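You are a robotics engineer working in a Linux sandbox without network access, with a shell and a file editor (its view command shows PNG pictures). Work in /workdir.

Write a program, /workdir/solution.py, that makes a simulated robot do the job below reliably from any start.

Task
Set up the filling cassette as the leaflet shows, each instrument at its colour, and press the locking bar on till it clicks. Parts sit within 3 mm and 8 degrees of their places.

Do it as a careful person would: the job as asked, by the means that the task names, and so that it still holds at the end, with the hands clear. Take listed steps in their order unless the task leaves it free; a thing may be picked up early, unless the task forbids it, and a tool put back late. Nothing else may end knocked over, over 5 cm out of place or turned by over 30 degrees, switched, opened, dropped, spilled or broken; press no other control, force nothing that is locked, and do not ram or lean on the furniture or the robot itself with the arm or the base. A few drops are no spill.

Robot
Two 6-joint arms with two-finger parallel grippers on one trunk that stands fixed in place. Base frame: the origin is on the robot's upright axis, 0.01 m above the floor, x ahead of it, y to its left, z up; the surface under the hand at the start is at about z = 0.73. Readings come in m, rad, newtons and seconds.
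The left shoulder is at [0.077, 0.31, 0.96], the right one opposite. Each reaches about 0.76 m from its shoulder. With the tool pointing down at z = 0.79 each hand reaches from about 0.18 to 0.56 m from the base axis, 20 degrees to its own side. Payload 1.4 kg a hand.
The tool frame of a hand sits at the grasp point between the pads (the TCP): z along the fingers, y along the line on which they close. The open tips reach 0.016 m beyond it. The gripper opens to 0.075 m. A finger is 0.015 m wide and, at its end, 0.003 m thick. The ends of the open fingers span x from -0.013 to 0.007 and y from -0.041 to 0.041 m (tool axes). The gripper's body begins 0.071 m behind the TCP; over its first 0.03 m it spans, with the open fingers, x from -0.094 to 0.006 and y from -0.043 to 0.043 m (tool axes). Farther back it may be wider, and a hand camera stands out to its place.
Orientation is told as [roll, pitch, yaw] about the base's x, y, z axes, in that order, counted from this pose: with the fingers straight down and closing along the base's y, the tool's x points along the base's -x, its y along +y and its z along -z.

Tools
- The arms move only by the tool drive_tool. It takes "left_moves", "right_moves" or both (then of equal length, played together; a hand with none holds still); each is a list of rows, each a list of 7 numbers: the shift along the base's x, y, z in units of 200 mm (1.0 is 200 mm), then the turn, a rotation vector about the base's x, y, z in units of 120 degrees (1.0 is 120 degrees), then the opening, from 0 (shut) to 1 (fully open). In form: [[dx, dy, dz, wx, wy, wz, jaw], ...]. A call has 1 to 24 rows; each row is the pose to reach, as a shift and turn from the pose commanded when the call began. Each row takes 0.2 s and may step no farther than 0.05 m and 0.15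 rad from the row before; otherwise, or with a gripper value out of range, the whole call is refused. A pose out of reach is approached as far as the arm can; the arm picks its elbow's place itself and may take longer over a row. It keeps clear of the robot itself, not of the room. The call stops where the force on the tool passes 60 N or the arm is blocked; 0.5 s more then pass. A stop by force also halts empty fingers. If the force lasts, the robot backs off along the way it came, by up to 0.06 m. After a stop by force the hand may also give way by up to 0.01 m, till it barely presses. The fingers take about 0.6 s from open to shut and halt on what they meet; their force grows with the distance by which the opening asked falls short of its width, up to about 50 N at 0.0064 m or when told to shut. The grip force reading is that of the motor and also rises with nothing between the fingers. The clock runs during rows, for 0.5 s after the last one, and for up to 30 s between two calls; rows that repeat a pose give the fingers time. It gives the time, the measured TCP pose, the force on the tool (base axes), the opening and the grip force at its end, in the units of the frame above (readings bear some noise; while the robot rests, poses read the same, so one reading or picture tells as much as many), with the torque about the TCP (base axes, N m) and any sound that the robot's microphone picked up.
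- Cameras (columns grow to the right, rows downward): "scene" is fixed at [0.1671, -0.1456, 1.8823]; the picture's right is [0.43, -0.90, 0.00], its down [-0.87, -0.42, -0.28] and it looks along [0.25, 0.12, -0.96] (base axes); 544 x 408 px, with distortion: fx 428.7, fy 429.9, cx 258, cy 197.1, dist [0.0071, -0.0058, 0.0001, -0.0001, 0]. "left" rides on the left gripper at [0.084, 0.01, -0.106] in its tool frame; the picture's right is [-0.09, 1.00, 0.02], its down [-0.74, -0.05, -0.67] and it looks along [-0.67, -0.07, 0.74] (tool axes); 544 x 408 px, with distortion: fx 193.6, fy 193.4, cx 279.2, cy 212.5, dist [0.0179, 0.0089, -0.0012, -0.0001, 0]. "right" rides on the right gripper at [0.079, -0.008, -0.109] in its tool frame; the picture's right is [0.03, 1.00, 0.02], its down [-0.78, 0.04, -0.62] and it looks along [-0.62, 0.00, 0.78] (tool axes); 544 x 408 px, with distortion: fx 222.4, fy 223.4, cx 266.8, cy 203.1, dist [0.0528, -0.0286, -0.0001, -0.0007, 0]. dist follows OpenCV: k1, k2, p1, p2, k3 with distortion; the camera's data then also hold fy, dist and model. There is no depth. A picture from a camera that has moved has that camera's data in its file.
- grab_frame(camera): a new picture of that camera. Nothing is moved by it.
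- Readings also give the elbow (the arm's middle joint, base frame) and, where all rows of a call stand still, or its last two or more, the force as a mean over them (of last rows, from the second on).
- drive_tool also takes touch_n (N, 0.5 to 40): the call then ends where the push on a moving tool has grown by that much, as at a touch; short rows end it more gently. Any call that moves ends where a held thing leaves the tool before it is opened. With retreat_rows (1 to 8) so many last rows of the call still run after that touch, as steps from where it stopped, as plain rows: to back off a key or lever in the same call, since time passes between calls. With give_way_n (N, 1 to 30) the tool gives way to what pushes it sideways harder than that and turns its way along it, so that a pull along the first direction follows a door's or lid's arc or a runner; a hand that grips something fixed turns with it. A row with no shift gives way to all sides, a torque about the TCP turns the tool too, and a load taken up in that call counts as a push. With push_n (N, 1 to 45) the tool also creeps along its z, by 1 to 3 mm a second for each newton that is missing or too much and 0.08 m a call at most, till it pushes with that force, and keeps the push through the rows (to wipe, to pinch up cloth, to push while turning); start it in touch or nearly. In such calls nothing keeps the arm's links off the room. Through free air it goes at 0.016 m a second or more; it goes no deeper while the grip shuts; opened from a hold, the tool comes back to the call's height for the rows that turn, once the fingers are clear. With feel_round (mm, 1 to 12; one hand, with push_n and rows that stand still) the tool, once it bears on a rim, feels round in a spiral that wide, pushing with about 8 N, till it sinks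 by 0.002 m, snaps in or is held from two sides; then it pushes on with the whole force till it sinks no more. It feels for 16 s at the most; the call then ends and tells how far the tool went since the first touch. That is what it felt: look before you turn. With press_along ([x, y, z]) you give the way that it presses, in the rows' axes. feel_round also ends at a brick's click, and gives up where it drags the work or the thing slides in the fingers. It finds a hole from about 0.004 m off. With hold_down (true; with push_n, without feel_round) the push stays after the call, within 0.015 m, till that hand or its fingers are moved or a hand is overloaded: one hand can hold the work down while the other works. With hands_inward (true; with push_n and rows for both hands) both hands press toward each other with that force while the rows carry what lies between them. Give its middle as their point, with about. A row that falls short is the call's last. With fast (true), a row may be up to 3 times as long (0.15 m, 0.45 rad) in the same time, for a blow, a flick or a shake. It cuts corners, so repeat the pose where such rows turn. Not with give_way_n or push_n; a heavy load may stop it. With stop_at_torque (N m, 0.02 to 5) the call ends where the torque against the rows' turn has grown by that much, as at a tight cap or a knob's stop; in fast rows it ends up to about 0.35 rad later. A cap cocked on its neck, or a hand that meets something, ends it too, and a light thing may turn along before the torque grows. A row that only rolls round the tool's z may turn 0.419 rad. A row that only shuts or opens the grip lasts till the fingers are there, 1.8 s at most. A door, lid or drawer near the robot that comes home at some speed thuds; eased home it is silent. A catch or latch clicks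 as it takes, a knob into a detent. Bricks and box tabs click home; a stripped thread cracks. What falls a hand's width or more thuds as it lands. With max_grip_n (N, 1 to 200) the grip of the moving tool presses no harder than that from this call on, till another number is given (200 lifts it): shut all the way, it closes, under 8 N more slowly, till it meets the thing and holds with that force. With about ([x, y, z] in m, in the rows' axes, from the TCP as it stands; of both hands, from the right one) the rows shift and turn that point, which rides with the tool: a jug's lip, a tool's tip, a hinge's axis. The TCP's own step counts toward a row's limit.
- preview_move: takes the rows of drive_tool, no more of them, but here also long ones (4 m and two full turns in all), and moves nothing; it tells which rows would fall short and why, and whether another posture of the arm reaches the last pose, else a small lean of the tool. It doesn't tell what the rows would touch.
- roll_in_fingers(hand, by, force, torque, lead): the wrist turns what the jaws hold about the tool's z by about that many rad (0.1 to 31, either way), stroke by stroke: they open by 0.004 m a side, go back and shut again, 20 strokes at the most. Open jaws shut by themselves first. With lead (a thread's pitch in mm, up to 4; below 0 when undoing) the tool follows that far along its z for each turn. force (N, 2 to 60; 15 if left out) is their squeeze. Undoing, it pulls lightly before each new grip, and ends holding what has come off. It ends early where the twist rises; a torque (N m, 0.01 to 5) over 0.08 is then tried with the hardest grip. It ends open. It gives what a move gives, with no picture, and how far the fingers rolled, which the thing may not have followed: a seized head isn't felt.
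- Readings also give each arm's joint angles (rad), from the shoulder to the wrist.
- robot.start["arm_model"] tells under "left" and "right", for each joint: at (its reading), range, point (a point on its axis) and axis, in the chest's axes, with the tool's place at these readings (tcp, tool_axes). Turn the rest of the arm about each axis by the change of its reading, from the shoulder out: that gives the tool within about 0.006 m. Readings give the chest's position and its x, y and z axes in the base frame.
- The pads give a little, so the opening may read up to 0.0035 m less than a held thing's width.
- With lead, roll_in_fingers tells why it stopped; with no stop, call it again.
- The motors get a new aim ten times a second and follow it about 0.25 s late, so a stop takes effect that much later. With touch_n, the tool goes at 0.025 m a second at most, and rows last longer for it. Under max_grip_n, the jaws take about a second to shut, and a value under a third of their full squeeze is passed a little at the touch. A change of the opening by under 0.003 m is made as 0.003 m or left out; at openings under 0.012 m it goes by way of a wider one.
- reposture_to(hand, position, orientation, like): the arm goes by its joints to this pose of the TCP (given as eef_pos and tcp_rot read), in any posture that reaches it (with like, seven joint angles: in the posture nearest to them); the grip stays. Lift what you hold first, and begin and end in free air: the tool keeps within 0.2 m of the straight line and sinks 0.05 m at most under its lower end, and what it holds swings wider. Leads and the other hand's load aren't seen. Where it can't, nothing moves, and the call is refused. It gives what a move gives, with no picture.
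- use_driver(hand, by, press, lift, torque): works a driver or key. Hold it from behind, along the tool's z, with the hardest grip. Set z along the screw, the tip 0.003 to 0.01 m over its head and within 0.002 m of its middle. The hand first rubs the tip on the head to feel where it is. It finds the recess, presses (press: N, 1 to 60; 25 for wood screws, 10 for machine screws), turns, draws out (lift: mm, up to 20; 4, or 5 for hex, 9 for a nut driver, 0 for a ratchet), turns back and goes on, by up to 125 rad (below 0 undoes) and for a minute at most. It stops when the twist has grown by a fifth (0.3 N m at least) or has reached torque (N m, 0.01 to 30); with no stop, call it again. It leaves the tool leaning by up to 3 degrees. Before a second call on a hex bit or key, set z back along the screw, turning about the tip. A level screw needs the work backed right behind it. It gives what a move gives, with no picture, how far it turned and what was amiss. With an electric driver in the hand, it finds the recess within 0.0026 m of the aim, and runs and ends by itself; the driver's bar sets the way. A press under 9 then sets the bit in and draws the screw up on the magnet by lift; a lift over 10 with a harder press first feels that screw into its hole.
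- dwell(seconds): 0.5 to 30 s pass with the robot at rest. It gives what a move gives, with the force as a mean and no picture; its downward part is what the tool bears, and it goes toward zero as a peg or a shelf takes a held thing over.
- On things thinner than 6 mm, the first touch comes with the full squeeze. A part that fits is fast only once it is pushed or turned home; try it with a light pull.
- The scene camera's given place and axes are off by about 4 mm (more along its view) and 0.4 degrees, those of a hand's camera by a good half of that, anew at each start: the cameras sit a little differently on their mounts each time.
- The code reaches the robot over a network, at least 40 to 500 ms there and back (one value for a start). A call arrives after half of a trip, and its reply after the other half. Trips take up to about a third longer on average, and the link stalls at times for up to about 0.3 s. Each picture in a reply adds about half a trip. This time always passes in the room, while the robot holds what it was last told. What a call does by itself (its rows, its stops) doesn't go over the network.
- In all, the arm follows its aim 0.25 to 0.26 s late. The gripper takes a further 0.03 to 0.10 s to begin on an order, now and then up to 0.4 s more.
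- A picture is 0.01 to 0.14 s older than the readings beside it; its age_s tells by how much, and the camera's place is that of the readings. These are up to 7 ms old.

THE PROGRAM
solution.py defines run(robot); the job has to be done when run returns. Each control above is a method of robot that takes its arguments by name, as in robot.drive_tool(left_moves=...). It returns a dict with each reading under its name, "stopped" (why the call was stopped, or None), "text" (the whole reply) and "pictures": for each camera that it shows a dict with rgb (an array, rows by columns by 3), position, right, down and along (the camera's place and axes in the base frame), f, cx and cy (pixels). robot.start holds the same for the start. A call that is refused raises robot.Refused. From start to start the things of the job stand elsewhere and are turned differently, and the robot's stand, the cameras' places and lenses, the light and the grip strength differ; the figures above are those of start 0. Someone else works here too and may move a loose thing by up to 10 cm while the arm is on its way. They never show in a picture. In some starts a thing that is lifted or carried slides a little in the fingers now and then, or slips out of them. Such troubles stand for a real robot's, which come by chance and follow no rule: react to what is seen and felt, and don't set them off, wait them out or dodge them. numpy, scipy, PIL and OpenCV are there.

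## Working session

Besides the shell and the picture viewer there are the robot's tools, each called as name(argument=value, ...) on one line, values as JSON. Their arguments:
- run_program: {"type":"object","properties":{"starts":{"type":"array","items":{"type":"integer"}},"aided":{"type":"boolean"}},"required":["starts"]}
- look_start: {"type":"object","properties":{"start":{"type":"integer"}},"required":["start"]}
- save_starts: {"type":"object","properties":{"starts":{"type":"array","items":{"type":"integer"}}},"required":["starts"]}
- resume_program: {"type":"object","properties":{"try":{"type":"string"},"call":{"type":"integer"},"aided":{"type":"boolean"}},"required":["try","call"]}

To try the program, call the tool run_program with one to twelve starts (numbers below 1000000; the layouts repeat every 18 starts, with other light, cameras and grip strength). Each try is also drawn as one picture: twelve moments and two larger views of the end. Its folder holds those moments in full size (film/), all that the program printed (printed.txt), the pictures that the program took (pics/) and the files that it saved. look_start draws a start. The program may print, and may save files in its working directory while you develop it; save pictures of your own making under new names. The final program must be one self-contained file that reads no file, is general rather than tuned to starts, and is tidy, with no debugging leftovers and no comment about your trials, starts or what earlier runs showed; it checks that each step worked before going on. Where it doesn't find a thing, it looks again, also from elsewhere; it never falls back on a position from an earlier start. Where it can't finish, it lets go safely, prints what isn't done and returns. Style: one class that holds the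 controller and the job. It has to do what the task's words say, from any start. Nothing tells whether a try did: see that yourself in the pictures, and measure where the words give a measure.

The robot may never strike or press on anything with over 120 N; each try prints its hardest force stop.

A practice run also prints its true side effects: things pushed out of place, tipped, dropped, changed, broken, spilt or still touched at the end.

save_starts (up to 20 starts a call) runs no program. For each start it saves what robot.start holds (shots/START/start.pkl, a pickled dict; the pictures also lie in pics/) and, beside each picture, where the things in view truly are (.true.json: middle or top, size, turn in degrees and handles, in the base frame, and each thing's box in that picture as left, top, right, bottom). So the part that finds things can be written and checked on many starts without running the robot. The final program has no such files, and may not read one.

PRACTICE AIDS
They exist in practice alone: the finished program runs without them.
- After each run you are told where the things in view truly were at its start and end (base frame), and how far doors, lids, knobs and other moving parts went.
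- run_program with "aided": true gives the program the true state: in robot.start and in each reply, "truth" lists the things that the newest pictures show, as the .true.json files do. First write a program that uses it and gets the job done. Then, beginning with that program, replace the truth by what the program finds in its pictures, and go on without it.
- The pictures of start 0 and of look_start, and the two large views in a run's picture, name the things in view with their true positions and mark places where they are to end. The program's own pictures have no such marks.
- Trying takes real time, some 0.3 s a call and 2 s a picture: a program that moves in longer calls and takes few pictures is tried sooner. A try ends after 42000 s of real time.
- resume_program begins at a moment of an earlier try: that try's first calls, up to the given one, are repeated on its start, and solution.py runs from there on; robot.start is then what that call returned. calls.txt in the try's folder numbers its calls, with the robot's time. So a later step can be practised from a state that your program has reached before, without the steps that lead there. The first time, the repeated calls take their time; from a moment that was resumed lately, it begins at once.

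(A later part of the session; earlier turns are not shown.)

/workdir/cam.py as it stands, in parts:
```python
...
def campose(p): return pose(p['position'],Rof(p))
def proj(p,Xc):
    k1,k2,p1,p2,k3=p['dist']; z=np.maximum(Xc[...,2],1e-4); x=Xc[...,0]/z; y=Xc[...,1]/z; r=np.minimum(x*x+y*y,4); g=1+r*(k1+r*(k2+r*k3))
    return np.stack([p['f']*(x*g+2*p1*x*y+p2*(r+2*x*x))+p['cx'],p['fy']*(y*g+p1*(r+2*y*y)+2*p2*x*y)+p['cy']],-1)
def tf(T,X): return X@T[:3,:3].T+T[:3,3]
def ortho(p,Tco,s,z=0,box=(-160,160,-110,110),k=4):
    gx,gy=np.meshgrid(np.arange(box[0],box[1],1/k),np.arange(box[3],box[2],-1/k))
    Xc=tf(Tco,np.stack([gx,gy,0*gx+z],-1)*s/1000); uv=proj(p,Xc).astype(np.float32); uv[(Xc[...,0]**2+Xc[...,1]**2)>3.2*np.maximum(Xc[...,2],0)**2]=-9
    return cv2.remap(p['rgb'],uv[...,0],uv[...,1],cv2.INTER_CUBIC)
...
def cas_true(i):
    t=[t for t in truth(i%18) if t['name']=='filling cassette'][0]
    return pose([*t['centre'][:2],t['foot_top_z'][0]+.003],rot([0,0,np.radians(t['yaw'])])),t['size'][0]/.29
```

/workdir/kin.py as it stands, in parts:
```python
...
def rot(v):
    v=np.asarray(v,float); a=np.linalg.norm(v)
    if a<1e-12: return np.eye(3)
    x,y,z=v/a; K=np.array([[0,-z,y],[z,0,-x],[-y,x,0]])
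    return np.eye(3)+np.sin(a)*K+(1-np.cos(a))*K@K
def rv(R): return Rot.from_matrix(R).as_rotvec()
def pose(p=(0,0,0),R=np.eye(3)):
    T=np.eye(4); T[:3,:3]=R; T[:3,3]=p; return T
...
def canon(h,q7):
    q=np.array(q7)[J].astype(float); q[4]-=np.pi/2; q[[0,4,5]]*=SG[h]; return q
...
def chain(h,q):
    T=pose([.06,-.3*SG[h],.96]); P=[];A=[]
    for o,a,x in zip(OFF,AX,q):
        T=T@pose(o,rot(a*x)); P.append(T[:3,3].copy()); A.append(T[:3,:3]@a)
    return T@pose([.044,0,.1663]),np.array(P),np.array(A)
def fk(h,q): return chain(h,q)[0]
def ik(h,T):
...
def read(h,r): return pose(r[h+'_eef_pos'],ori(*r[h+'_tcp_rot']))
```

View /workdir/v/a.png

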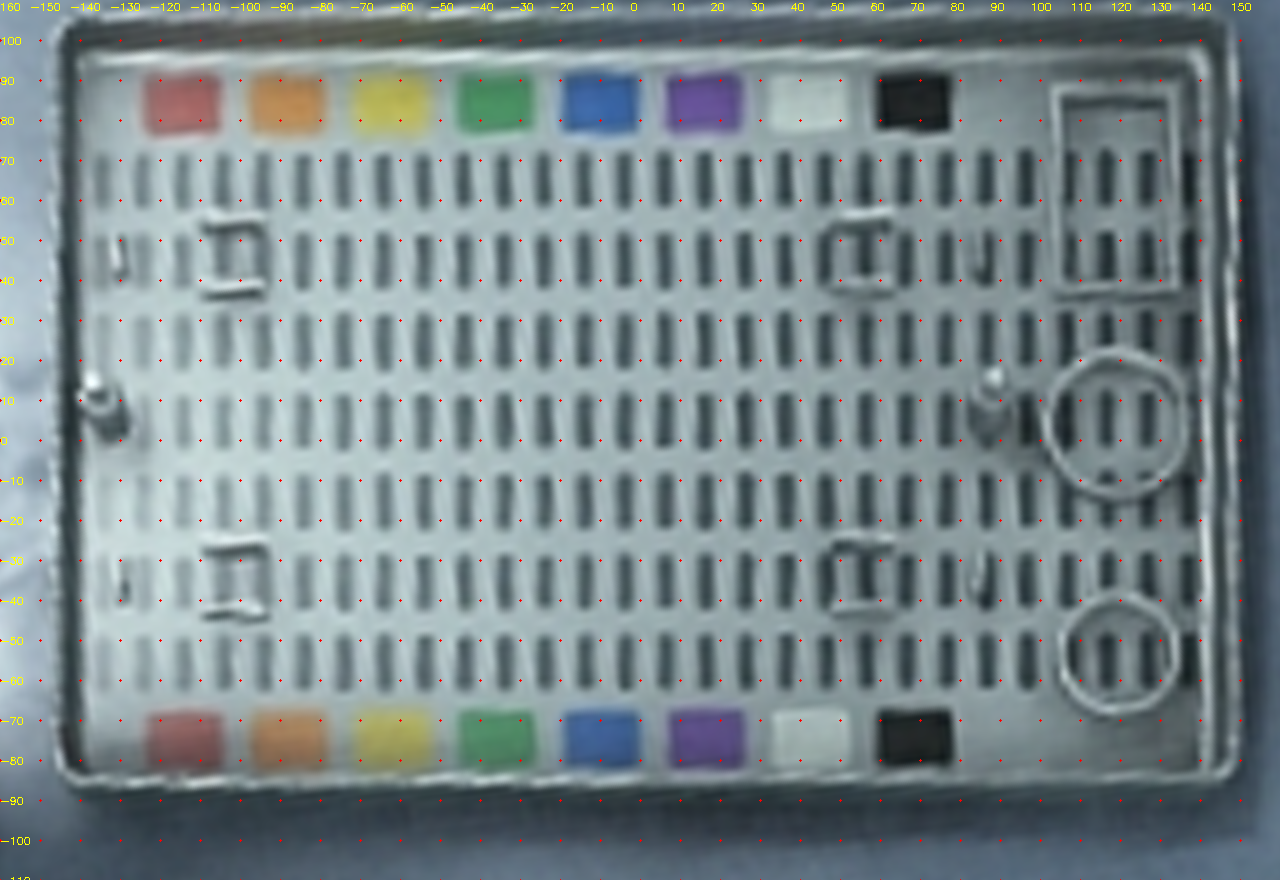

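```bash
cd /workdir; cat > cas0.py <<'E'
from cam import *
from scipy.optimize import least_squares
inv=np.linalg.inv
HUE=np.radians([0,27,52,130,215,270])
PATCH=np.array([[-116+26*i,y,0] for y in(-80,80) for i in range(8)],float)
SLOT=np.array([[x,y,0] for x in range(-135,136,10) for y in range(-60,61,20)],float)
def huemaps(p):
    im=cv2.GaussianBlur(p['rgb'].astype(np.float32),(0,0),.8)
    a=im[...,0]-.5*(im[...,1]+im[...,2]); b=.866*(im[...,1]-im[...,2]); sat=np.hypot(a,b)/(im.max(-1)+20); h=np.arctan2(b,a)
    return [np.clip((sat-.2)/.25,0,1)*np.exp(-.5*(((h-H+np.pi)%(2*np.pi)-np.pi)/np.radians(13 if i<3 else 20))**2) for i,H in enumerate(HUE)]
def samp(m,uv):
    uv=uv.astype(np.float32); sh=uv.shape[:-1]; uv=uv.reshape(-1,sh[-1],2)
    return cv2.remap(m.astype(np.float32),uv[...,0],uv[...,1],cv2.INTER_LINEAR).reshape(sh+m.shape[2:])
def coarse(p,Tco,s,rng=np.random.default_rng(0)):
    M=huemaps(p); X=tf(Tco,PATCH*s/1000)
    sig=np.array([.008]*3+[.04]*3); P=rng.normal(size=(6000,6))*sig
    for it,bl in enumerate([6,5,4,3,3,3,3,3]):
        Xc=np.einsum('nij,kj->nki',Rot.from_rotvec(P[:,3:]).as_matrix(),X)+P[:,None,:3]; uv=proj(p,Xc)
        sc=sum(samp(cv2.GaussianBlur(M[i],(0,0),bl)-cv2.GaussianBlur(M[i],(0,0),3*bl),uv[:,[i,i+8]]).sum(1) for i in range(6))-.02*((P/sig)**2).sum(1)
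        E=P[np.argsort(-sc)[:60]]; best=E[0]
        P=np.vstack([E,E[rng.integers(60,size=3000)]+rng.multivariate_normal(np.zeros(6),np.cov(E.T)*.5,3000)])
    return pose(best[:3],rot(best[3:]))@Tco
def slots(p,Tco,s):
    k=2; o=ortho(p,Tco,s,0,(-150,150,-80,80),k).astype(np.float32).mean(-1); ok=cv2.erode((o>0).astype(np.uint8),np.ones((45,25)))
    gx,gy=np.meshgrid(np.arange(-10,11)/k,np.arange(-20,21)/k); t=np.clip((np.hypot(gx,np.maximum(abs(gy)-5,0))-1.9)/1.5,-.5,.5).astype(np.float32)
    c=cv2.matchTemplate(np.log(o+10),t,cv2.TM_CCOEFF_NORMED); out=[]
    for j,(x,y,_) in enumerate(SLOT):
        u,v=int((x+150)*k)-10,int((80-y)*k)-20
        if not ok[v+20,u+10]: continue
        w=c[v-14:v+15,u-9:u+10]; a,b=np.unravel_index(w.argmax(),w.shape)
        if w[a,b]<.75 or a in(0,28) or b in(0,18): continue
        da=.5*(w[a-1,b]-w[a+1,b])/(w[a-1,b]+w[a+1,b]-2*w[a,b]); db=.5*(w[a,b-1]-w[a,b+1])/(w[a,b-1]+w[a,b+1]-2*w[a,b])
        out.append((j,x+(b+db-9)/k,y-(a+da-14)/k,0))
    out=np.array(out); return out[:,0].astype(int),proj(p,tf(Tco,out[:,1:]*s/1000))
def fine(p,Tco,s):
    for it in range(4):
        j,uv=slots(p,Tco,s); X=tf(Tco,SLOT[j]*s/1000)
        r=least_squares(lambda d:(proj(p,X@rot(d[3:]).T+d[:3])-uv).ravel(),np.zeros(6),loss='cauchy',f_scale=[2,1,.3,.3][it],x_scale=.01)
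        Tco=pose(r.x[:3],rot(r.x[3:]))@Tco
    return Tco,j,uv,np.median(abs(r.fun))
def patchscore(p,Tco,s):
    M=huemaps(p); off=np.array([[-7,0,0],[7,0,0],[0,5,0],[0,-5,0]])
    return sum(samp(M[i],proj(p,tf(Tco,(PATCH[[i,i+8],None]+off)*s/1000))).mean(1).sum() for i in range(6))
def locate(p,Tco,s):
    T=fine(p,coarse(p,Tco,s),s)[0]
    T=max((T@pose([dx*s/1000,dy*s/1000,0]) for dx in(0,-10,10) for dy in(0,-20,20)),key=lambda T:patchscore(p,T,s))
    return fine(p,T,s)
if __name__=='__main__':
  for st in [1,7,16]:
    log,pics=pickle.load(open(f'runs/005_start{st}/log.pkl','rb')); T,s=cas_true(st); o=[]
    for i,p in enumerate(pics):
        try:
            p['Tco'],p['j'],p['uv'],p['res']=locate(p,inv(campose(p))@T,s); p['ps']=patchscore(p,p['Tco'],s)
            o.append(f"{i}:{len(p['j'])}/{p['res']:.2f}/{p['ps']:.0f}")
        except Exception as e: o.append(f'{i}:FAIL')
    print(*o)
    pickle.dump(pics,open(f'cal{st}.pkl','wb'))
E
time python3 cas0.py
```

```text
0:117/0.09/1 1:133/0.05/2 2:138/0.07/7 3:73/0.07/7 4:124/0.09/9 5:156/0.04/6 6:130/0.05/7 7:153/0.04/4 8:160/0.04/6 9:139/0.10/6 10:148/0.06/6 11:143/0.06/6 12:163/0.06/5 13:147/0.06/6 14:159/0.11/4 15:158/0.06/7 16:157/0.07/5 17:153/0.06/6 18:139/0.03/5 19:140/0.08/5 20:138/0.04/7 21:134/0.09/6 22:160/0.05/7 23:115/0.03/5 24:125/0.03/5 25:133/0.03/8 26:117/0.06/5 27:134/0.07/5 28:159/0.05/7 29:161/0.05/9 30:162/0.04/8 31:159/0.04/6 32:156/0.04/6 33:157/0.04/6 34:159/0.04/6 35:158/0.05/5 36:156/0.04/9 37:147/0.05/9 38:158/0.04/7 39:142/0.05/7 40:139/0.04/8 41:140/0.05/9 42:141/0.05/9 43:123/0.04/10 44:127/0.04/10 45:132/0.06/9 46:96/0.07/8 47:132/0.05/9 48:138/0.06/8 49:105/0.05/8 50:144/0.08/6 51:156/0.05/6 52:151/0.06/7 53:77/0.03/5 54:120/1.01/2 55:137/0.04/6 56:153/0.04/7 57:110/0.06/4 58:141/0.03/7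 59:111/0.03/3 60:80/0.05/3 61:120/0.03/6 62:123/0.03/7 63:129/0.03/6 64:131/0.03/7 65:145/0.03/8 66:158/0.06/6 67:158/0.06/6 68:160/0.05/6 69:160/0.05/6 70:160/0.05/6
0:163/0.04/2 1:166/0.04/6 2:126/0.07/9 3:146/0.06/8 4:149/0.05/6 5:155/0.05/3 6:147/0.05/8 7:165/0.06/6 8:150/0.08/6 9:155/0.05/6 10:164/0.06/5 11:158/0.06/6 12:158/0.09/8 13:159/0.06/8 14:151/0.03/6 15:157/0.05/8 16:168/0.05/4 17:123/0.06/5 18:155/0.06/7 19:148/0.03/8 20:131/0.02/6 21:152/0.06/6 22:165/0.04/8 23:142/0.03/6 24:155/0.06/5 25:139/0.03/9 26:134/0.05/7 27:146/0.05/6 28:129/0.05/7 29:143/0.05/7 30:165/0.04/8 31:158/0.04/6 32:159/0.04/6 33:159/0.05/6 34:159/0.04/6 35:159/0.05/5 36:121/0.08/3 37:147/0.04/7 38:168/0.05/5 39:141/0.05/6 40:160/0.06/7 41:155/0.05/8 42:107/0.04/8 43:127/0.05/5 44:133/0.05/8 45:151/0.06/6 46:113/0.07/9 47:144/0.07/9 48:101/0.05/8 49:95/0.05/7 50:131/0.07/5 51:153/0.07/8 52:120/0.07/9 53:141/0.07/6 54:135/0.06/6 55:139/0.07/4 56:161/0.05/6 57:148/0.09/8 58:97/0.04/7 59:145/0.05/7 60:165/0.06/8 61:114/0.07/5 62:134/0.07/5 63:152/0.05/5 64:147/0.05/9 65:129/0.06/6 66:152/0.06/5 67:152/0.07/6 68:151/0.06/6 69:152/0.06/5 70:149/0.06/5
0:168/0.05/2 1:160/0.06/6 2:135/0.07/6 3:111/0.09/8 4:134/0.08/9 5:148/0.05/5 6:156/0.05/6 7:123/0.05/8 8:150/0.11/7 9:147/0.08/7 10:159/0.06/5 11:145/0.08/5 12:150/0.11/8 13:154/0.05/8 14:154/0.06/8 15:156/0.06/8 16:151/0.07/7 17:144/0.05/8 18:141/0.07/6 19:134/0.06/8 20:145/0.10/7 21:155/0.07/7 22:129/0.04/9 23:130/0.08/6 24:146/0.08/6 25:145/0.05/6 26:150/0.05/9 27:120/0.10/8 28:140/0.08/5 29:154/0.05/10 30:154/0.06/8 31:154/0.05/6 32:159/0.05/5 33:158/0.06/6 34:156/0.05/5 35:158/0.05/5 36:158/0.05/7 37:130/0.04/7 38:130/0.05/6 39:146/0.06/8 40:138/0.04/8 41:124/0.05/9 42:129/0.06/9 43:126/0.07/6 44:134/0.05/8 45:141/0.05/7 46:157/0.05/5 47:150/0.09/7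 48:115/0.06/8 49:145/0.05/4 50:109/0.06/6 51:98/0.03/5 52:146/0.06/6 53:145/0.03/8 54:141/0.08/4 55:130/0.05/5 56:123/0.06/5 57:154/0.05/6 58:128/0.06/5 59:157/0.05/8 60:112/0.06/4 61:87/0.04/4 62:133/0.05/9 63:132/0.04/7 64:132/0.05/7 65:145/0.03/8 66:156/0.05/6 67:157/0.05/6 68:156/0.05/6 69:156/0.05/6 70:156/0.05/6
real	3m43.497s
user	3m35.258s
sys	0m10.899s
```

```bash
cd /workdir; cat > t2.py <<'E'
from cam import *
from scipy.optimize import least_squares
inv=np.linalg.inv
np.set_printoptions(precision=1,suppress=True,linewidth=170)
def qread(h,r):
    q=canon(h,r[h+'_joint angles']); T=read(h,r)
    F,P,A=chain(h,q); Jm=np.vstack([np.cross(A,F[:3,3]-P).T/1e-4,A.T/5e-4,np.eye(6)/7e-4]); e=np.r_[(T[:3,3]-F[:3,3])/1e-4,rv(T[:3,:3]@F[:3,:3].T)/5e-4,np.zeros(6)]
    return q+np.linalg.lstsq(Jm,e,rcond=None)[0]
def grav(h,q):
    F,P,A=chain(h,q); C=[P[1],(P[1]+P[2])/2,(P[2]+P[3])/2,P[4],P[4]+.03*F[:3,2],tf(F,np.array([-.035,0,-.1]))]; m=[0,1.4,1.,.45,.4,.7]
    return np.array([sum(np.cross(C[k]-P[j],[0,0,-9.8*m[k]])@A[j] for k in range(j,6)) for j in range(6)])
def load(st,h):
    pics=pickle.load(open(f'cal{st}.pkl','rb')); T,s=cas_true(st)
    P=[p for p in pics if p['cam']==h and p['tag']=='cal']; prev=None
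    for p in P:
        p['q']=qread(h,p['read']); p['dq']=p['q']-(prev if prev is not None else p['q']); prev=p['q']; p['g']=grav(h,p['q']); p['C']=T@inv(p['Tco']); p['qc']=ik(h,p['read']['cmd'])
    P=[p for p in P[1:] if p['res']<.2]
    Xs=[inv(fk(h,p['q']))@campose(p) for p in P]; X=pose(np.mean([x[:3,3] for x in Xs],0),Rot.from_matrix([x[:3,:3] for x in Xs]).mean().as_matrix())
    return P,X
def d6(v): return pose(v[:3],rot(v[3:]))
if __name__=='__main__':
 for st in [1,7,16]:
  for h in ['left','right']:
    P,X=load(st,h)
    def err(v):
        E=[]
        for p in P:
            C=d6(v[12:18])@fk(h,p['q']+v[:6]+v[18:24]*p['g']+v[24:30]*np.sign(p['dq'])+v[30:36]*(p['q']-P[0]['q']))@X@d6(v[6:12])
            a,b=C@inv(X),p['C']@inv(X)
            E.append(np.r_[a[:3,3]-b[:3,3],rv(a[:3,:3]@b[:3,:3].T)])
        return np.array(E)*1000
    print(st,h,'raw mean',err(np.zeros(36)).mean(0),'sd',err(np.zeros(36)).std(0))
    for n in [18,24,30,36]:
        sig=np.r_[[.05]*6,[.003]*3,[.005]*3,[.002]*3,.002,.002,.008,[.02]*6,[.02]*6,[.03]*6][:n]
        r=least_squares(lambda v:np.r_[(err(np.r_[v,np.zeros(36-n)])/[1,1,1,4,4,4]).ravel(),v/sig],np.zeros(n))
        print('   ',n,err(np.r_[r.x,np.zeros(36-n)]).std(0),*((r.x*1000).reshape(-1,6) if n>24 else []))
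E
python3 t2.py
```

```text
1 left raw mean [ -3.1  -8.1  10.5 -57.  -13.8  30.6] sd [2.  1.8 2.3 7.9 7.1 3.7]
    18 [0.7 0.8 0.8 2.5 2.5 2.4]
    24 [0.6 0.7 0.6 1.5 1.9 2.2]
    30 [0.5 0.7 0.5 1.8 1.4 2.2] [ 12.9  17.4 -25.7  27.9 -24.   35.1] [ 0.7 -2.1  2.1 -4.7 -0.  -0.2] [  3.6   1.2  -1.6   2.   -0.7 -15.6] [-0.  -0.6  5.8  4.4  7.5 -3.5] [-0.4 -1.1 -0.1 -0.4 -1.9  0.7]
    36 [0.5 0.7 0.5 1.8 1.5 2.1] [ 13.4  15.  -18.1  26.  -24.1  35.4] [ 0.7 -2.2  2.1 -4.6 -0.1 -0.3] [  3.7   1.   -1.5   2.1  -0.6 -16.1] [-0.  -0.5  5.   6.5  7.6 -2.3] [-0.5 -1.1 -0.1 -0.4 -1.9  0.5] [ 1.8 -1.4 -1.6  1.1  0.4  0. ]
1 right raw mean [-0.  -1.1  5.5 -5.3 11.7 13.6] sd [1.1 1.4 0.7 5.1 6.  2.4]
    18 [0.6 0.7 0.4 2.2 2.6 2.2]
    24 [0.5 0.7 0.4 1.4 1.5 2.2]
    30 [0.5 0.6 0.4 1.2 1.5 2.1] [  0.7   6.6 -12.  -19.    3.1   9.5] [-0.3 -1.   2.7 -6.3  1.4  1.2] [-0.7 -0.8 -1.6 -1.7 -2.9 -4.2] [0.  0.2 2.7 6.2 5.6 7.5] [-0.2 -0.3  0.5  0.5 -1.6  1.5]
    36 [0.4 0.6 0.4 1.3 1.5 2. ] [ -1.2   6.7  -4.4 -22.1   2.7   8.9] [-0.3 -1.3  3.1 -6.1  1.4  1.3] [-0.5 -0.4 -1.4 -2.  -2.7 -2.9] [-0.  -0.5  2.5  7.5  5.3 10.1] [-0.8 -0.3  0.3  0.2 -1.7  1.4] [ 6.9  2.9 -2.8 -0.3  1.2  0.6]
7 left raw mean [ -1.5  -2.1   8.  -11.6   4.4  29.9] sd [ 0.7  1.   0.9 10.1  9.2  2.7]
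    18 [0.6 0.6 0.6 2.4 2.  2. ]
    24 [0.6 0.5 0.5 1.5 1.4 1.8]
    30 [0.5 0.4 0.5 1.5 1.4 1.5] [ 12.1   8.4 -19.1 -10.8   4.2  33.7] [-0.8 -2.4  2.3 -3.   1.3  1.6] [ 1.5  1.6 -1.4  2.2 -3.6 -5.3] [-0.  -0.1  5.4  5.4  2.5  0.8] [ 1.1 -0.1  0.1  0.3 -1.2  5.4]
    36 [0.5 0.4 0.5 1.4 1.5 1.2] [ 12.4   7.1 -18.3 -11.6   4.2  34.1] [-0.8 -2.6  2.7 -2.6  1.3  1.7] [ 1.5  1.4 -1.2  2.2 -3.6 -5.6] [ 0.  -0.1  5.5  6.9  0.3  3.4] [ 0.8 -0.2 -0.   0.3 -1.5  5.4] [ 3.8  2.2  1.4  2.  -0.1 -0.2]
7 right raw mean [ -7.8  15.3  12.1  61.6 -64.2 -32.7] sd [ 4.1  4.5  3.  20.4  8.   4.8]
    18 [1.5 1.1 0.9 3.2 2.8 3.3]
    24 [1.5 1.  0.9 2.7 2.3 3.2]
    30 [1.4 0.9 0.9 2.5 2.3 2.6] [-36.   -1.3 -10.6  74.8 -11.5 -33.1] [-0.7 -1.5  6.6 -3.8 -1.3 -1.6] [ 7.4 -3.1 -3.3 -0.4  2.1 30.9] [-0.   0.5  4.1  4.6  9.   3.5] [ 1.8  0.2  0.1  0.9 -0.7 -5.3]
    36 [1.4 0.9 0.8 2.6 2.4 2.6] [-34.2  31.2  -8.8  71.6  -8.6 -33.5] [-0.7 -1.1  6.2 -4.4 -1.4 -1.7] [ 7.4 -3.3 -2.6 -0.5  2.2 30.9] [ 0.  -2.2  4.7  9.   1.4  1.3] [ 2.1 -0.1 -0.1  0.3 -0.6 -5.4] [-3.4 15.4 -1.8  5.4 -4.7  0.6]
16 left raw mean [ -4.8 -13.5  13.5 -47.7 -47.3  32.5] sd [ 2.5  2.1  2.3 13.5  7.   4. ]
    18 [1.5 0.7 1.3 3.3 4.  3.2]
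    24 [1.5 0.6 1.3 3.  4.  3.2]
    30 [1.4 0.6 1.2 3.  4.  3.2] [ 28.5  21.6 -22.2  54.1  14.   37.6] [-0.8 -0.2  3.1  0.4 -1.9 -0.5] [  4.1   2.9  -2.4  -0.6  -0.7 -15.8] [-0.   0.4  1.5  6.2  5.3  2.2] [-1.1 -1.5 -0.   0.6 -1.7  6. ]
    36 [1.4 0.6 1.1 2.8 3.8 3. ] [ 30.9  72.  -24.9  46.2  13.3  39.3] [-0.8 -0.2  3.3  0.2 -2.2 -0.7] [  4.2   2.5  -1.4   0.1  -0.8 -16.8] [-0.  -4.1  4.5 10.7 -6.6  0.5] [-1.1 -1.5  0.2  0.5 -1.6  6.3] [ 2.4 24.6 -4.7  3.6 -7.1 -0.8]
16 right raw mean [ 0.1 -1.5  6.9 -5.5 22.5  3.2] sd [0.7 1.  1.4 4.4 4.3 2. ]
    18 [0.5 0.6 0.4 2.9 3.2 2.3]
    24 [0.5 0.6 0.4 2.5 2.3 2.3]
    30 [0.4 0.5 0.4 2.  1.8 2.1] [  3.9  -3.    7.6 -33.9   3.3   3.2] [-0.4 -1.7  2.7 -0.1 -1.5 -1. ] [-0.3 -1.6 -2.4 -1.6 -3.9 -2.7] [0.  0.5 0.7 5.6 8.3 2.9] [ 0.5 -1.5 -0.4 -0.9 -1.4  0.5]
    36 [0.4 0.5 0.4 1.8 1.5 2. ] [  3.2 -25.7  13.4 -33.4   3.4   2. ] [-0.4 -1.9  2.9 -0.1 -1.5 -1. ] [-0.3 -1.3 -2.4 -1.5 -3.7 -2.5] [-0.   2.3 -0.3  5.7  7.7  4.1] [ 0.2 -1.  -0.  -0.7 -1.6  0.3] [  2.9 -12.2  -0.5  -1.1   0.3   0.8]
```

```bash
cd /workdir; cat > t3.py <<'E'
from t2 import *
def fk2(h,q,L):
    T=pose([.06,-.3*SG[h],.96])
    for o,a,x,l in zip(OFF,AX,q,L): T=T@pose(o)@l@pose(R=rot(a*x))
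    return T@pose([.044,0,.1663])
for st in [1,7,16]:
  for h in ['left','right']:
    P,X=load(st,h)
    print(st,h,'pic-vs-read',np.std([np.r_[(campose(p)@inv(X))[:3,3]-p['read'][h+'_eef_pos'],ik(h,campose(p)@inv(X))-p['q']] for p in P if ik(h,campose(p)@inv(X)) is not None],0)*1000)
    P=[p for p in P if ik(h,campose(p)@inv(X)) is not None]
    for p in P: p['q']=ik(h,campose(p)@inv(X))
    print('   cmd-read * sign',np.mean([(p['qc']-p['q'])*np.sign(p['dq']) for p in P],0)*1000,np.std([(p['qc']-p['q'])*np.sign(p['dq']) for p in P],0)*1000,np.mean([(p['qc']-p['q']) for p in P],0)*1000)
    T,s=cas_true(st)
    def err(v):
        E=[]; L=[d6(v[30+6*i:36+6*i]) for i in range(6)]; A=X@d6(v[6:12])@inv(X)
        for p in P:
            a=fk2(h,p['q']+v[:6]+v[18:24]*p['g']+v[24:30]*np.sign(p['dq']),L)@A
            Tc=p['Tco'].copy(); Tc[:3,3]*=1+v[66]
            b=T@d6(v[12:18])@inv(Tc)@inv(X)
            E.append(np.r_[a[:3,3]-b[:3,3],rv(a[:3,:3]@b[:3,:3].T)])
        return np.array(E)*1000
    sig=np.r_[[.05]*6,[.002]*3,[.005]*3,[.002]*3,.0005,.0005,.008,[.01]*6,[.005]*6,([.002]*3+[.005]*3)*6,.02]
    r=least_squares(lambda v:np.r_[(err(v)/[.3,.3,.3,1.2,1.2,1.2]).ravel(),v/sig],np.zeros(67),max_nfev=5,x_scale=sig*100)
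    print('   ',err(r.x).std(0),*(r.x[:30]*1000).reshape(-1,6),r.x[66:]*1000); print('      ',*(r.x[30:66]*1000).reshape(-1,6))
E
python3 t3.py
```

```text
1 left pic-vs-read [0.2 0.2 0.2 0.5 1.  1.4 1.4 0.9 0.7]
   cmd-read * sign [0.4 2.2 0.4 3.9 3.1 2.7] [3.8 5.7 8.2 8.  3.7 4.6] [-0.5  1.7 -4.6  4.5 -1.1  3.1]
    [0.4 0.6 0.3 1.6 1.3 1.5] [  2.7  10.5  -1.8  38.5 -13.8  33.9] [ 0.8 -2.1  0.5 -4.  -0.5 -1.3] [-0.8 -2.1  1.6 -0.1  0.   6.4] [ 0.   0.1  0.7  7.6 15.1 -3.1] [-0.5 -0.9  0.3  0.  -2.  -0.8] [7.4]
       [  2.2  -0.6  -1.6   3.  -11.7   0. ] [ 2.1 -0.5 -1.6  0.7  0.1  0.1] [ 0.1 -0.5  1.3 -0.3 -0.   3.3] [-0.4 -0.5  0.4 -1.8  0.4  0.6] [-0.1 -0.5 -1.2 -0.1  0.4  3.2] [-0.1  0.2  1.8 -0.1 -1.9  0.3]
1 right pic-vs-read [0.2 0.3 0.3 0.6 0.7 1.4 1.1 0.9 0.7]
   cmd-read * sign [1.3 3.6 2.5 3.5 5.3 3.5] [3.4 4.8 8.4 6.9 3.  3.6] [-0.  -0.5 -0.8  1.8  0.5  3.5]
    [0.4 0.5 0.4 1.1 1.3 1.7] [  3.8  -3.3  -3.2 -13.4  -2.9  14.1] [-0.2  0.5  2.  -5.7  0.8  0.9] [-0.1  1.2  1.3 -0.1 -0.   4.6] [-0.   0.7  1.6  8.   9.5 18.6] [-0.5  0.  -0.1 -0.3 -1.5  0.1] [-5.2]
       [-1.2 -0.2 -1.3 -0.4 -8.   0. ] [ 1.3 -0.8 -1.3 -9.8 -0.   0.1] [-0.  -0.8 -2.4  0.2 -0.   1.3] [ 0.2 -0.8 -0.6 -2.2 -0.1  3.1] [-0.5 -0.8  0.1 -0.   0.1  2. ] [-0.5  0.5  1.2 -0.  -0.3  0.1]
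7 left pic-vs-read [0.3 0.3 0.2 0.8 1.  2.  2.  1.5 0.7]
   cmd-read * sign [0.6 3.2 2.5 3.  5.3 3.2] [2.3 4.7 6.8 5.8 2.9 3.2] [ 1.1 -0.6 -0.2  1.7  1.4  3.2]
    [0.3 0.4 0.3 1.  1.3 0.9] [ 6.6  5.2 -8.1  2.2 10.6 35.2] [-0.5 -1.1  1.3 -4.9  1.3  1.7] [-0.1 -0.2  1.2 -0.1  0.   0.2] [ 0.   0.5  2.   7.9 15.8  2.5] [ 0.3 -0.4  0.1  0.  -0.9  0.4] [-1.1]
       [  0.2  -0.1  -1.2   1.6 -10.7   0.1] [ 0.8 -0.5 -1.2 -4.3  0.1  0.1] [ 0.1 -0.5 -0.3  0.3 -0.1  3.4] [-0.  -0.5 -0.2 -1.8  0.   2.4] [ 0.  -0.5 -0.3  0.1  0.   4.9] [ 0.  -0.2  1.7  0.1 -2.2  0.4]
7 right pic-vs-read [0.3 0.4 0.3 1.  1.3 2.3 1.9 1.  1. ]
   cmd-read * sign [-0.1  1.1  0.1  4.9  4.4  3.7] [1.8 5.1 7.1 8.  1.9 3.4] [ 0.6  2.3 -1.5  1.2 -0.7  3.7]
    [1.2 0.7 0.5 1.5 2.  2. ] [ -8.3 -10.5   6.8  84.4 -20.9 -31.8] [-0.6  0.7  2.7 -4.4 -2.9 -2.6] [  2.8  -6.8   2.9  -0.    0.1 -17. ] [ 0.   0.8 -0.7  8.6  8.3  0.3] [ 1.3 -0.6 -0.6 -0.1 -0.9 -0.3] [8.9]
       [ 6.6  3.1 -2.9 -8.3 -7.8 -0.1] [-4.8 -1.4 -3.   3.8 -0.1  0.1] [-0.1 -1.4  1.3  3.4  0.1 -6.1] [-0.9 -1.4  1.7  4.6  0.8  4.3] [-0.6 -1.4  0.9 -0.2  1.1 -4.5] [-0.6 -1.   1.7 -0.2  2.7 -0.3]
16 left pic-vs-read [0.3 0.3 0.2 0.6 1.2 2.3 1.7 1.2 1. ]
   cmd-read * sign [0.9 3.8 0.7 4.4 5.4 4.9] [ 2.5  6.6 10.4  6.3  2.7  4.3] [ 0.3  1.  -0.6  2.1 -0.   4.9]
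    [1.3 0.5 0.9 2.5 3.5 1.5] [17.1 15.4 26.9 67.7 24.4 36.7] [-0.7  1.   0.9  0.5 -2.2 -0.3] [-1.7 -3.2  2.5 -0.2  0.1 12.4] [-0.   1.6 -9.  12.3 18.3  8.8] [-1.2 -1.   0.3  0.5 -2.1  0.4] [3.5]
       [  3.3  -1.6  -2.5  -4.2 -15.1   0.2] [ 1.2  0.5 -2.6 -0.7  0.2  0.1] [-0.1  0.5 -1.3 -1.3  0.3  2.6] [-0.2  0.5 -0.4 -1.8  0.7  3.3] [ 1.2  0.5 -1.   0.2  0.1 -0.9] [ 1.2 -0.3  0.2  0.2 -5.3  0.4]
16 right pic-vs-read [0.3 0.2 0.2 0.6 0.8 1.2 1.  0.8 0.6]
   cmd-read * sign [1.1 3.7 3.  2.  4.5 3.8] [ 4.2  6.1 11.6  7.7  2.5  4.5] [-0.5  0.2 -0.7  1.7  0.4  3.8]
    [0.3 0.4 0.2 1.5 1.7 1.5] [  4.2  -1.5   8.6 -30.2  -3.1   5.8] [-0.4 -0.   1.7  0.1 -2.  -1.1] [-0.1  1.3  1.  -0.2  0.   3.1] [ 0.   0.7  0.7  6.8 13.2 10.3] [ 0.2 -1.2 -0.6 -1.  -1.   0.1] [-4.7]
       [ -1.3  -0.2  -1.   -1.  -12.8   0. ] [-1.  -0.1 -1.  -2.2 -0.   0.1] [-0.1 -0.1 -1.7 -2.4  0.1  1.2] [ 0.4 -0.1 -0.5 -2.  -0.3  0.3] [-0.6 -0.1  0.6 -0.  -0.   2. ] [-0.6 -0.4  1.3 -0.   0.8  0.1]
```

```bash
cd /workdir; python3 -c "import matplotlib; print(matplotlib.__version__)"; cat > t3.py <<'E'
from t2 import *
W=230;H=150
can=np.full((6*H,6*W,3),255,np.uint8); row=0
for st in [1,7,16]:
  for h in ['left','right']:
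    P,X=load(st,h); T,s=cas_true(st)
    P=[p for p in P if ik(h,campose(p)@inv(X)) is not None]
    for p in P: p['q']=ik(h,campose(p)@inv(X))
    def dj(v):
        E=[]
        for p in P:
            Tc=p['Tco'].copy(); Tc[:3,3]*=1+v[12]
            b=T@d6(v[6:12])@inv(Tc)@inv(X@d6(v[:6])); q=p['q'].copy()
            for _ in range(3):
                F,Pp,A=chain(h,q); q+=np.linalg.solve(np.vstack([np.cross(A,F[:3,3]-Pp).T,A.T]),np.r_[b[:3,3]-F[:3,3],rv(b[:3,:3]@F[:3,:3].T)])
            E.append(q-p['q'])
        return np.array(E)*1000
    Q=np.array([p['q'] for p in P]); G=np.array([p['g'] for p in P]); S=np.sign([p['dq'] for p in P])
    def res(v):
        E=dj(v); o=[]
        for j in range(6):
            B=np.c_[np.vander(Q[:,j]-Q[:,j].mean(),5),G[:,j],S[:,j]]; o.append(E[:,j]-B@np.linalg.lstsq(B,E[:,j],rcond=None)[0])
        return np.array(o).T
    sig=np.r_[[.002]*3,[.005]*3,[.0005]*2,.002,.0005,.0005,.005,.005]
    r=least_squares(lambda v:np.r_[res(v).ravel(),v/sig],np.zeros(13),max_nfev=5,x_scale=sig*100); print(st,h,r.x*1000,res(r.x).std(0))
    E=dj(r.x)
    for j in range(6):
        cv2.rectangle(can,(j*W,row*H),(j*W+W,row*H+H),(0,0,0)); cv2.putText(can,f'{E[:,j].mean():.0f} q{Q[:,j].min():.1f}..{Q[:,j].max():.1f}',(j*W+3,row*H+12),0,.4,(0,0,0))
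        for q,e,sg in zip(Q[:,j],E[:,j]-E[:,j].mean(),S[:,j]): cv2.circle(can,(int(j*W+10+(q-Q[:,j].min())/np.ptp(Q[:,j])*(W-20)),int(row*H+H/2-e*4)),2,(0,0,255) if sg>0 else (255,0,0),-1)
    row+=1
cv2.imwrite('v/a.png',can)
E
python3 t3.py
```

```text
1 left [ 0.8 -3.5  1.9 -3.7  0.3 -1.1 -3.7 -4.5  2.6 -1.2 -1.9  9.1  7.9] [1.6 2.1 2.4 2.3 1.7 1.3]
1 right [-0.5 -0.8  2.3 -4.8  1.3  1.4 -0.8  1.4  2.2 -1.8  1.2  6.1  2.3] [1.4 1.5 1.7 1.9 1.6 1.1]
7 left [-0.8 -2.4  2.3 -6.9  1.   1.  -0.7 -0.7  5.5 -2.4 -1.3  1.5  0. ] [1.2 1.6 1.6 1.4 1.6 1.2]
7 right [ -0.5  -3.2   9.3   0.9  -1.4  -1.3   7.6  -9.3  -9.   -0.4   4.6 -29.    1.3] [3.7 4.6 8.2 5.2 3.2 3.8]
16 left [-1.  -0.6  1.7 -1.3 -1.1  0.1 -1.8 -1.9  1.3 -1.6 -1.6 20.9 14.1] [2.  2.  3.1 2.3 1.4 1.9]
16 right [-0.4 -2.   2.6  2.8 -1.9 -1.2 -1.4  2.9 -0.3 -2.9  1.3  5.   0.9] [1.8 1.6 2.2 2.4 1.7 1.4]Traceback (most recent call last):
  File "<string>", line 1, in <module>
    import matplotlib; print(matplotlib.__version__)
    ^^^^^^^^^^^^^^^^^
ModuleNotFoundError: No module named 'matplotlib'
```

View /workdir/v/a.png

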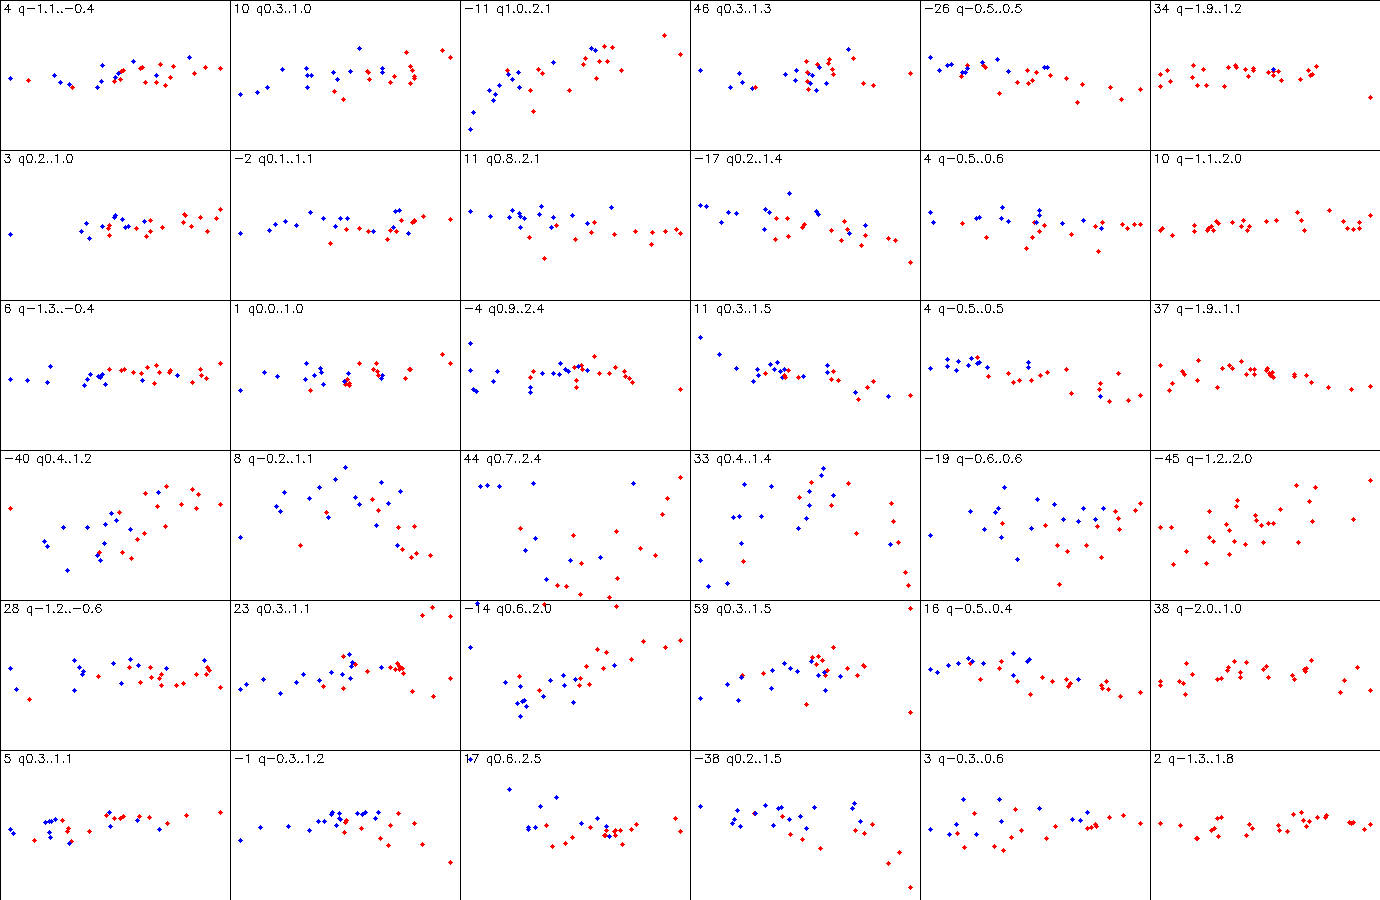

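```bash
cd /workdir; cat > t3.py <<'E'
from t2 import *
for st in [1,7,16]:
  for h in ['left','right']:
    P,X=load(st,h); T,s=cas_true(st)
    P=[p for p in P if ik(h,campose(p)@inv(X)) is not None]
    for p in P: p['q']=ik(h,campose(p)@inv(X)); p['F']=fk(h,p['q'])
    print(st,h,np.array([np.linalg.norm((p['C']@inv(X@pose([-.5,-1,2])if 0 else X))[:3,3]-p['F'][:3,3]) for p in P[::2]])*1000)
    def err(v,mode):
        E=[]; A=X@d6(v[6:12])@inv(X)
        for p in P:
            a=fk(h,p['q']+v[:6]+v[18:24]*p['g']+v[24:30]*np.sign(p['dq'])); d=a[:3,3]-p['F'][:3,3]
            if mode==1: a[:3,3]+=v[31]*d
            if mode==2: n=np.linalg.norm(d); c=.02*np.exp(v[31]); a[:3,3]+=d*(c*np.tanh(n/c)/(n+1e-12)-1)
            if mode==3: a[:3,3]=fk(h,p['q']+v[:6]+v[32:38]+v[18:24]*p['g']+v[24:30]*np.sign(p['dq']))[:3,3]+v[38:41]
            if mode==4: a[:3,3]+=v[38:41]
            a=a@A
            Tc=p['Tco'].copy(); Tc[:3,3]*=1+v[30]
            b=T@d6(v[12:18])@inv(Tc)@inv(X)
            E.append(np.r_[a[:3,3]-b[:3,3],rv(a[:3,:3]@b[:3,:3].T)])
        return np.array(E)*1000
    sig=np.r_[[.05]*6,[.002]*3,[.005]*3,.0004,.0004,.002,.0005,.0005,.005,[.01]*6,[.005]*6,.005,1,[.03]*6,[.02]*3]
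    for mode in range(5):
      r=least_squares(lambda v:np.r_[(err(v,mode)/[.3,.3,.3,1.2,1.2,1.2]).ravel(),v/sig],np.zeros(41)+1e-4,max_nfev=12,x_scale=sig*100)
      print('   ',mode,err(r.x,mode).std(0),*((r.x[:30]*1000).reshape(-1,6) if mode==2 else []),r.x[30:32]*1000)
E
python3 t3.py
```

```text
1 left [15.1 16.  13.2 14.5 13.3 17.8 13.6 14.  16.  14.1 12.3 14.7 12.3 12.1  9.6]
    0 [0.5 0.7 0.5 2.3 1.6 1.9] [5.2 0. ]
    1 [0.5 0.6 0.5 2.1 1.5 1.9] [   5.9 -246.8]
    2 [0.5 0.7 0.5 2.1 1.5 1.9] [  6.8  22.8 -35.1  32.1 -24.   34.7] [ 1.  -2.4  1.4 -4.2 -1.5  0.3] [-2.7 -3.2  1.1 -1.8 -2.7  8.6] [-0.  -0.6  5.5  6.7  8.1 -7.2] [-0.6 -1.1  0.4 -0.3 -1.9  0.4] [  6.2 160.3]
    3 [0.4 0.6 0.4 1.8 1.5 1.9] [-0. -0.]
    4 [0.4 0.6 0.5 1.9 1.5 1.8] [2.2 0. ]
1 right [6.1 6.1 6.5 5.3 5.9 5.2 6.  4.5 7.1 6.5 5.  6.4 5.8 5.7]
    0 [0.5 0.6 0.5 1.4 1.4 2.1] [-1.8  0. ]
    1 [0.5 0.6 0.4 1.4 1.2 2.1] [  -1.4 -759.1]
    2 [0.5 0.7 0.4 1.4 1.3 2.1] [  2.3 -17.7  -1.   -6.4   4.3  13.9] [-0.4 -0.4  2.3 -6.   2.7 -0.6] [-0.7  1.3  6.6 -1.6  1.5  4.6] [-0.   1.2  0.2 10.2  6.  16.7] [-0.3 -0.2 -1.  -1.1 -1.5  0.1] [   -1.6 -1902.2]
    3 [0.5 0.6 0.4 1.4 1.4 2.2] [-2.5 -0. ]
    4 [0.4 0.6 0.5 1.4 1.4 2.1] [-1.5 -0. ]
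7 left [ 9.8  7.4  7.9  8.9 10.5  8.3 10.   7.6  8.7  9.6  7.5  7.6  7.9  7.2  7.4]
    0 [0.4 0.4 0.5 1.4 1.5 1.4] [0.5 0. ]
    1 [0.4 0.4 0.5 1.6 1.4 1.4] [ -0.6 782.8]
    2 [0.4 0.4 0.5 1.4 1.5 1.4] [  7.    4.3 -19.2  -1.3   6.   37.6] [-0.8 -2.2  2.1 -5.4  1.5  2.1] [-0.4 -0.4  2.7 -3.3 -2.3  1.1] [-0.   0.1  4.2  6.7  7.7  1.2] [ 0.5 -0.1 -0.1  0.1 -1.1  0.4] [  0.6 614.1]
    3 [0.3 0.4 0.5 1.3 1.5 1.6] [-0.9  0. ]
    4 [0.4 0.4 0.5 1.3 1.5 1.4] [ 0.2 -0. ]
7 right [ 7.3 18.8 16.9 19.3 14.1 17.3 25.5 23.9 20.9 24.6 22.  25.1 25.2 26.4 28.9]
    0 [1.4 1.  0.7 3.  2.1 1.9] [ 6.2 -0. ]
    1 [1.5 0.9 0.8 2.7 2.2 1.9] [   8.7 -131.9]
    2 [1.4 1.  0.7 2.5 2.2 2. ] [-42.8 -13.6 -15.9  95.5 -17.1 -41.9] [-0.7 -1.3  5.3 -4.3 -3.5 -0.4] [  5.   -7.2   9.3   0.5   3.6 -35.7] [0.  0.8 2.5 9.6 1.3 3.1] [ 1.   1.7  2.4  0.9 -1.5 -0.4] [  9.6 642.5]
    3 [1.4 0.8 0.6 1.9 2.1 1.9] [3.2 0. ]
    4 [1.5 0.8 0.6 1.9 2.1 1.9] [ 4.3 -0. ]
16 left [19.4 21.4 22.8 21.4 24.  21.  18.4 21.8 19.4 20.4 18.6 17.  22.  13.3 16. ]
    0 [1.3 0.5 1.1 2.8 3.7 2.4] [8. 0.]
    1 [1.3 0.5 1.1 2.9 3.7 2.4] [ 7.8 26.5]
    2 [1.3 0.5 1.1 2.8 3.7 2.4] [29.4 19.3 -8.1 59.3 16.4 39.7] [-0.8 -0.2  1.5 -0.1 -2.2 -0.3] [-1.8 -1.6  3.2 -2.2 -1.9 19.3] [-0.   0.5 -2.3  8.   7.   4.5] [-1.2 -1.2  0.3  0.5 -1.9  0.4] [   8.3 1770.1]
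    3 [1.3 0.5 0.9 2.7 3.6 2.6] [ 3.7 -0. ]
    4 [1.3 0.5 1.1 2.7 3.6 2.4] [7.2 0. ]
16 right [9.  7.1 6.1 8.7 7.1 6.6 8.  6.  7.8 6.1 8.2 9.5 8.1 5.8]
    0 [0.4 0.5 0.3 2.2 1.7 1.8] [-0.6  0. ]
    1 [0.4 0.5 0.4 2.2 1.7 1.8] [  -1.1 -226.1]
    2 [0.4 0.5 0.3 2.2 1.7 1.8] [  4.9 -13.7  14.8 -29.7   3.2   3.9] [-0.3 -1.6  2.6 -0.3 -2.5 -0.6] [-1.1  2.3  2.8 -3.1  1.6  2.3] [ 0.   1.  -0.3  7.6  7.4 13.4] [ 0.3 -1.7 -1.  -1.  -1.1  0. ] [  -0.7 -113.6]
    3 [0.4 0.5 0.3 2.2 1.7 1.9] [ 0.3 -0. ]
    4 [0.4 0.5 0.3 2.2 1.6 1.9] [ 0.6 -0. ]
```

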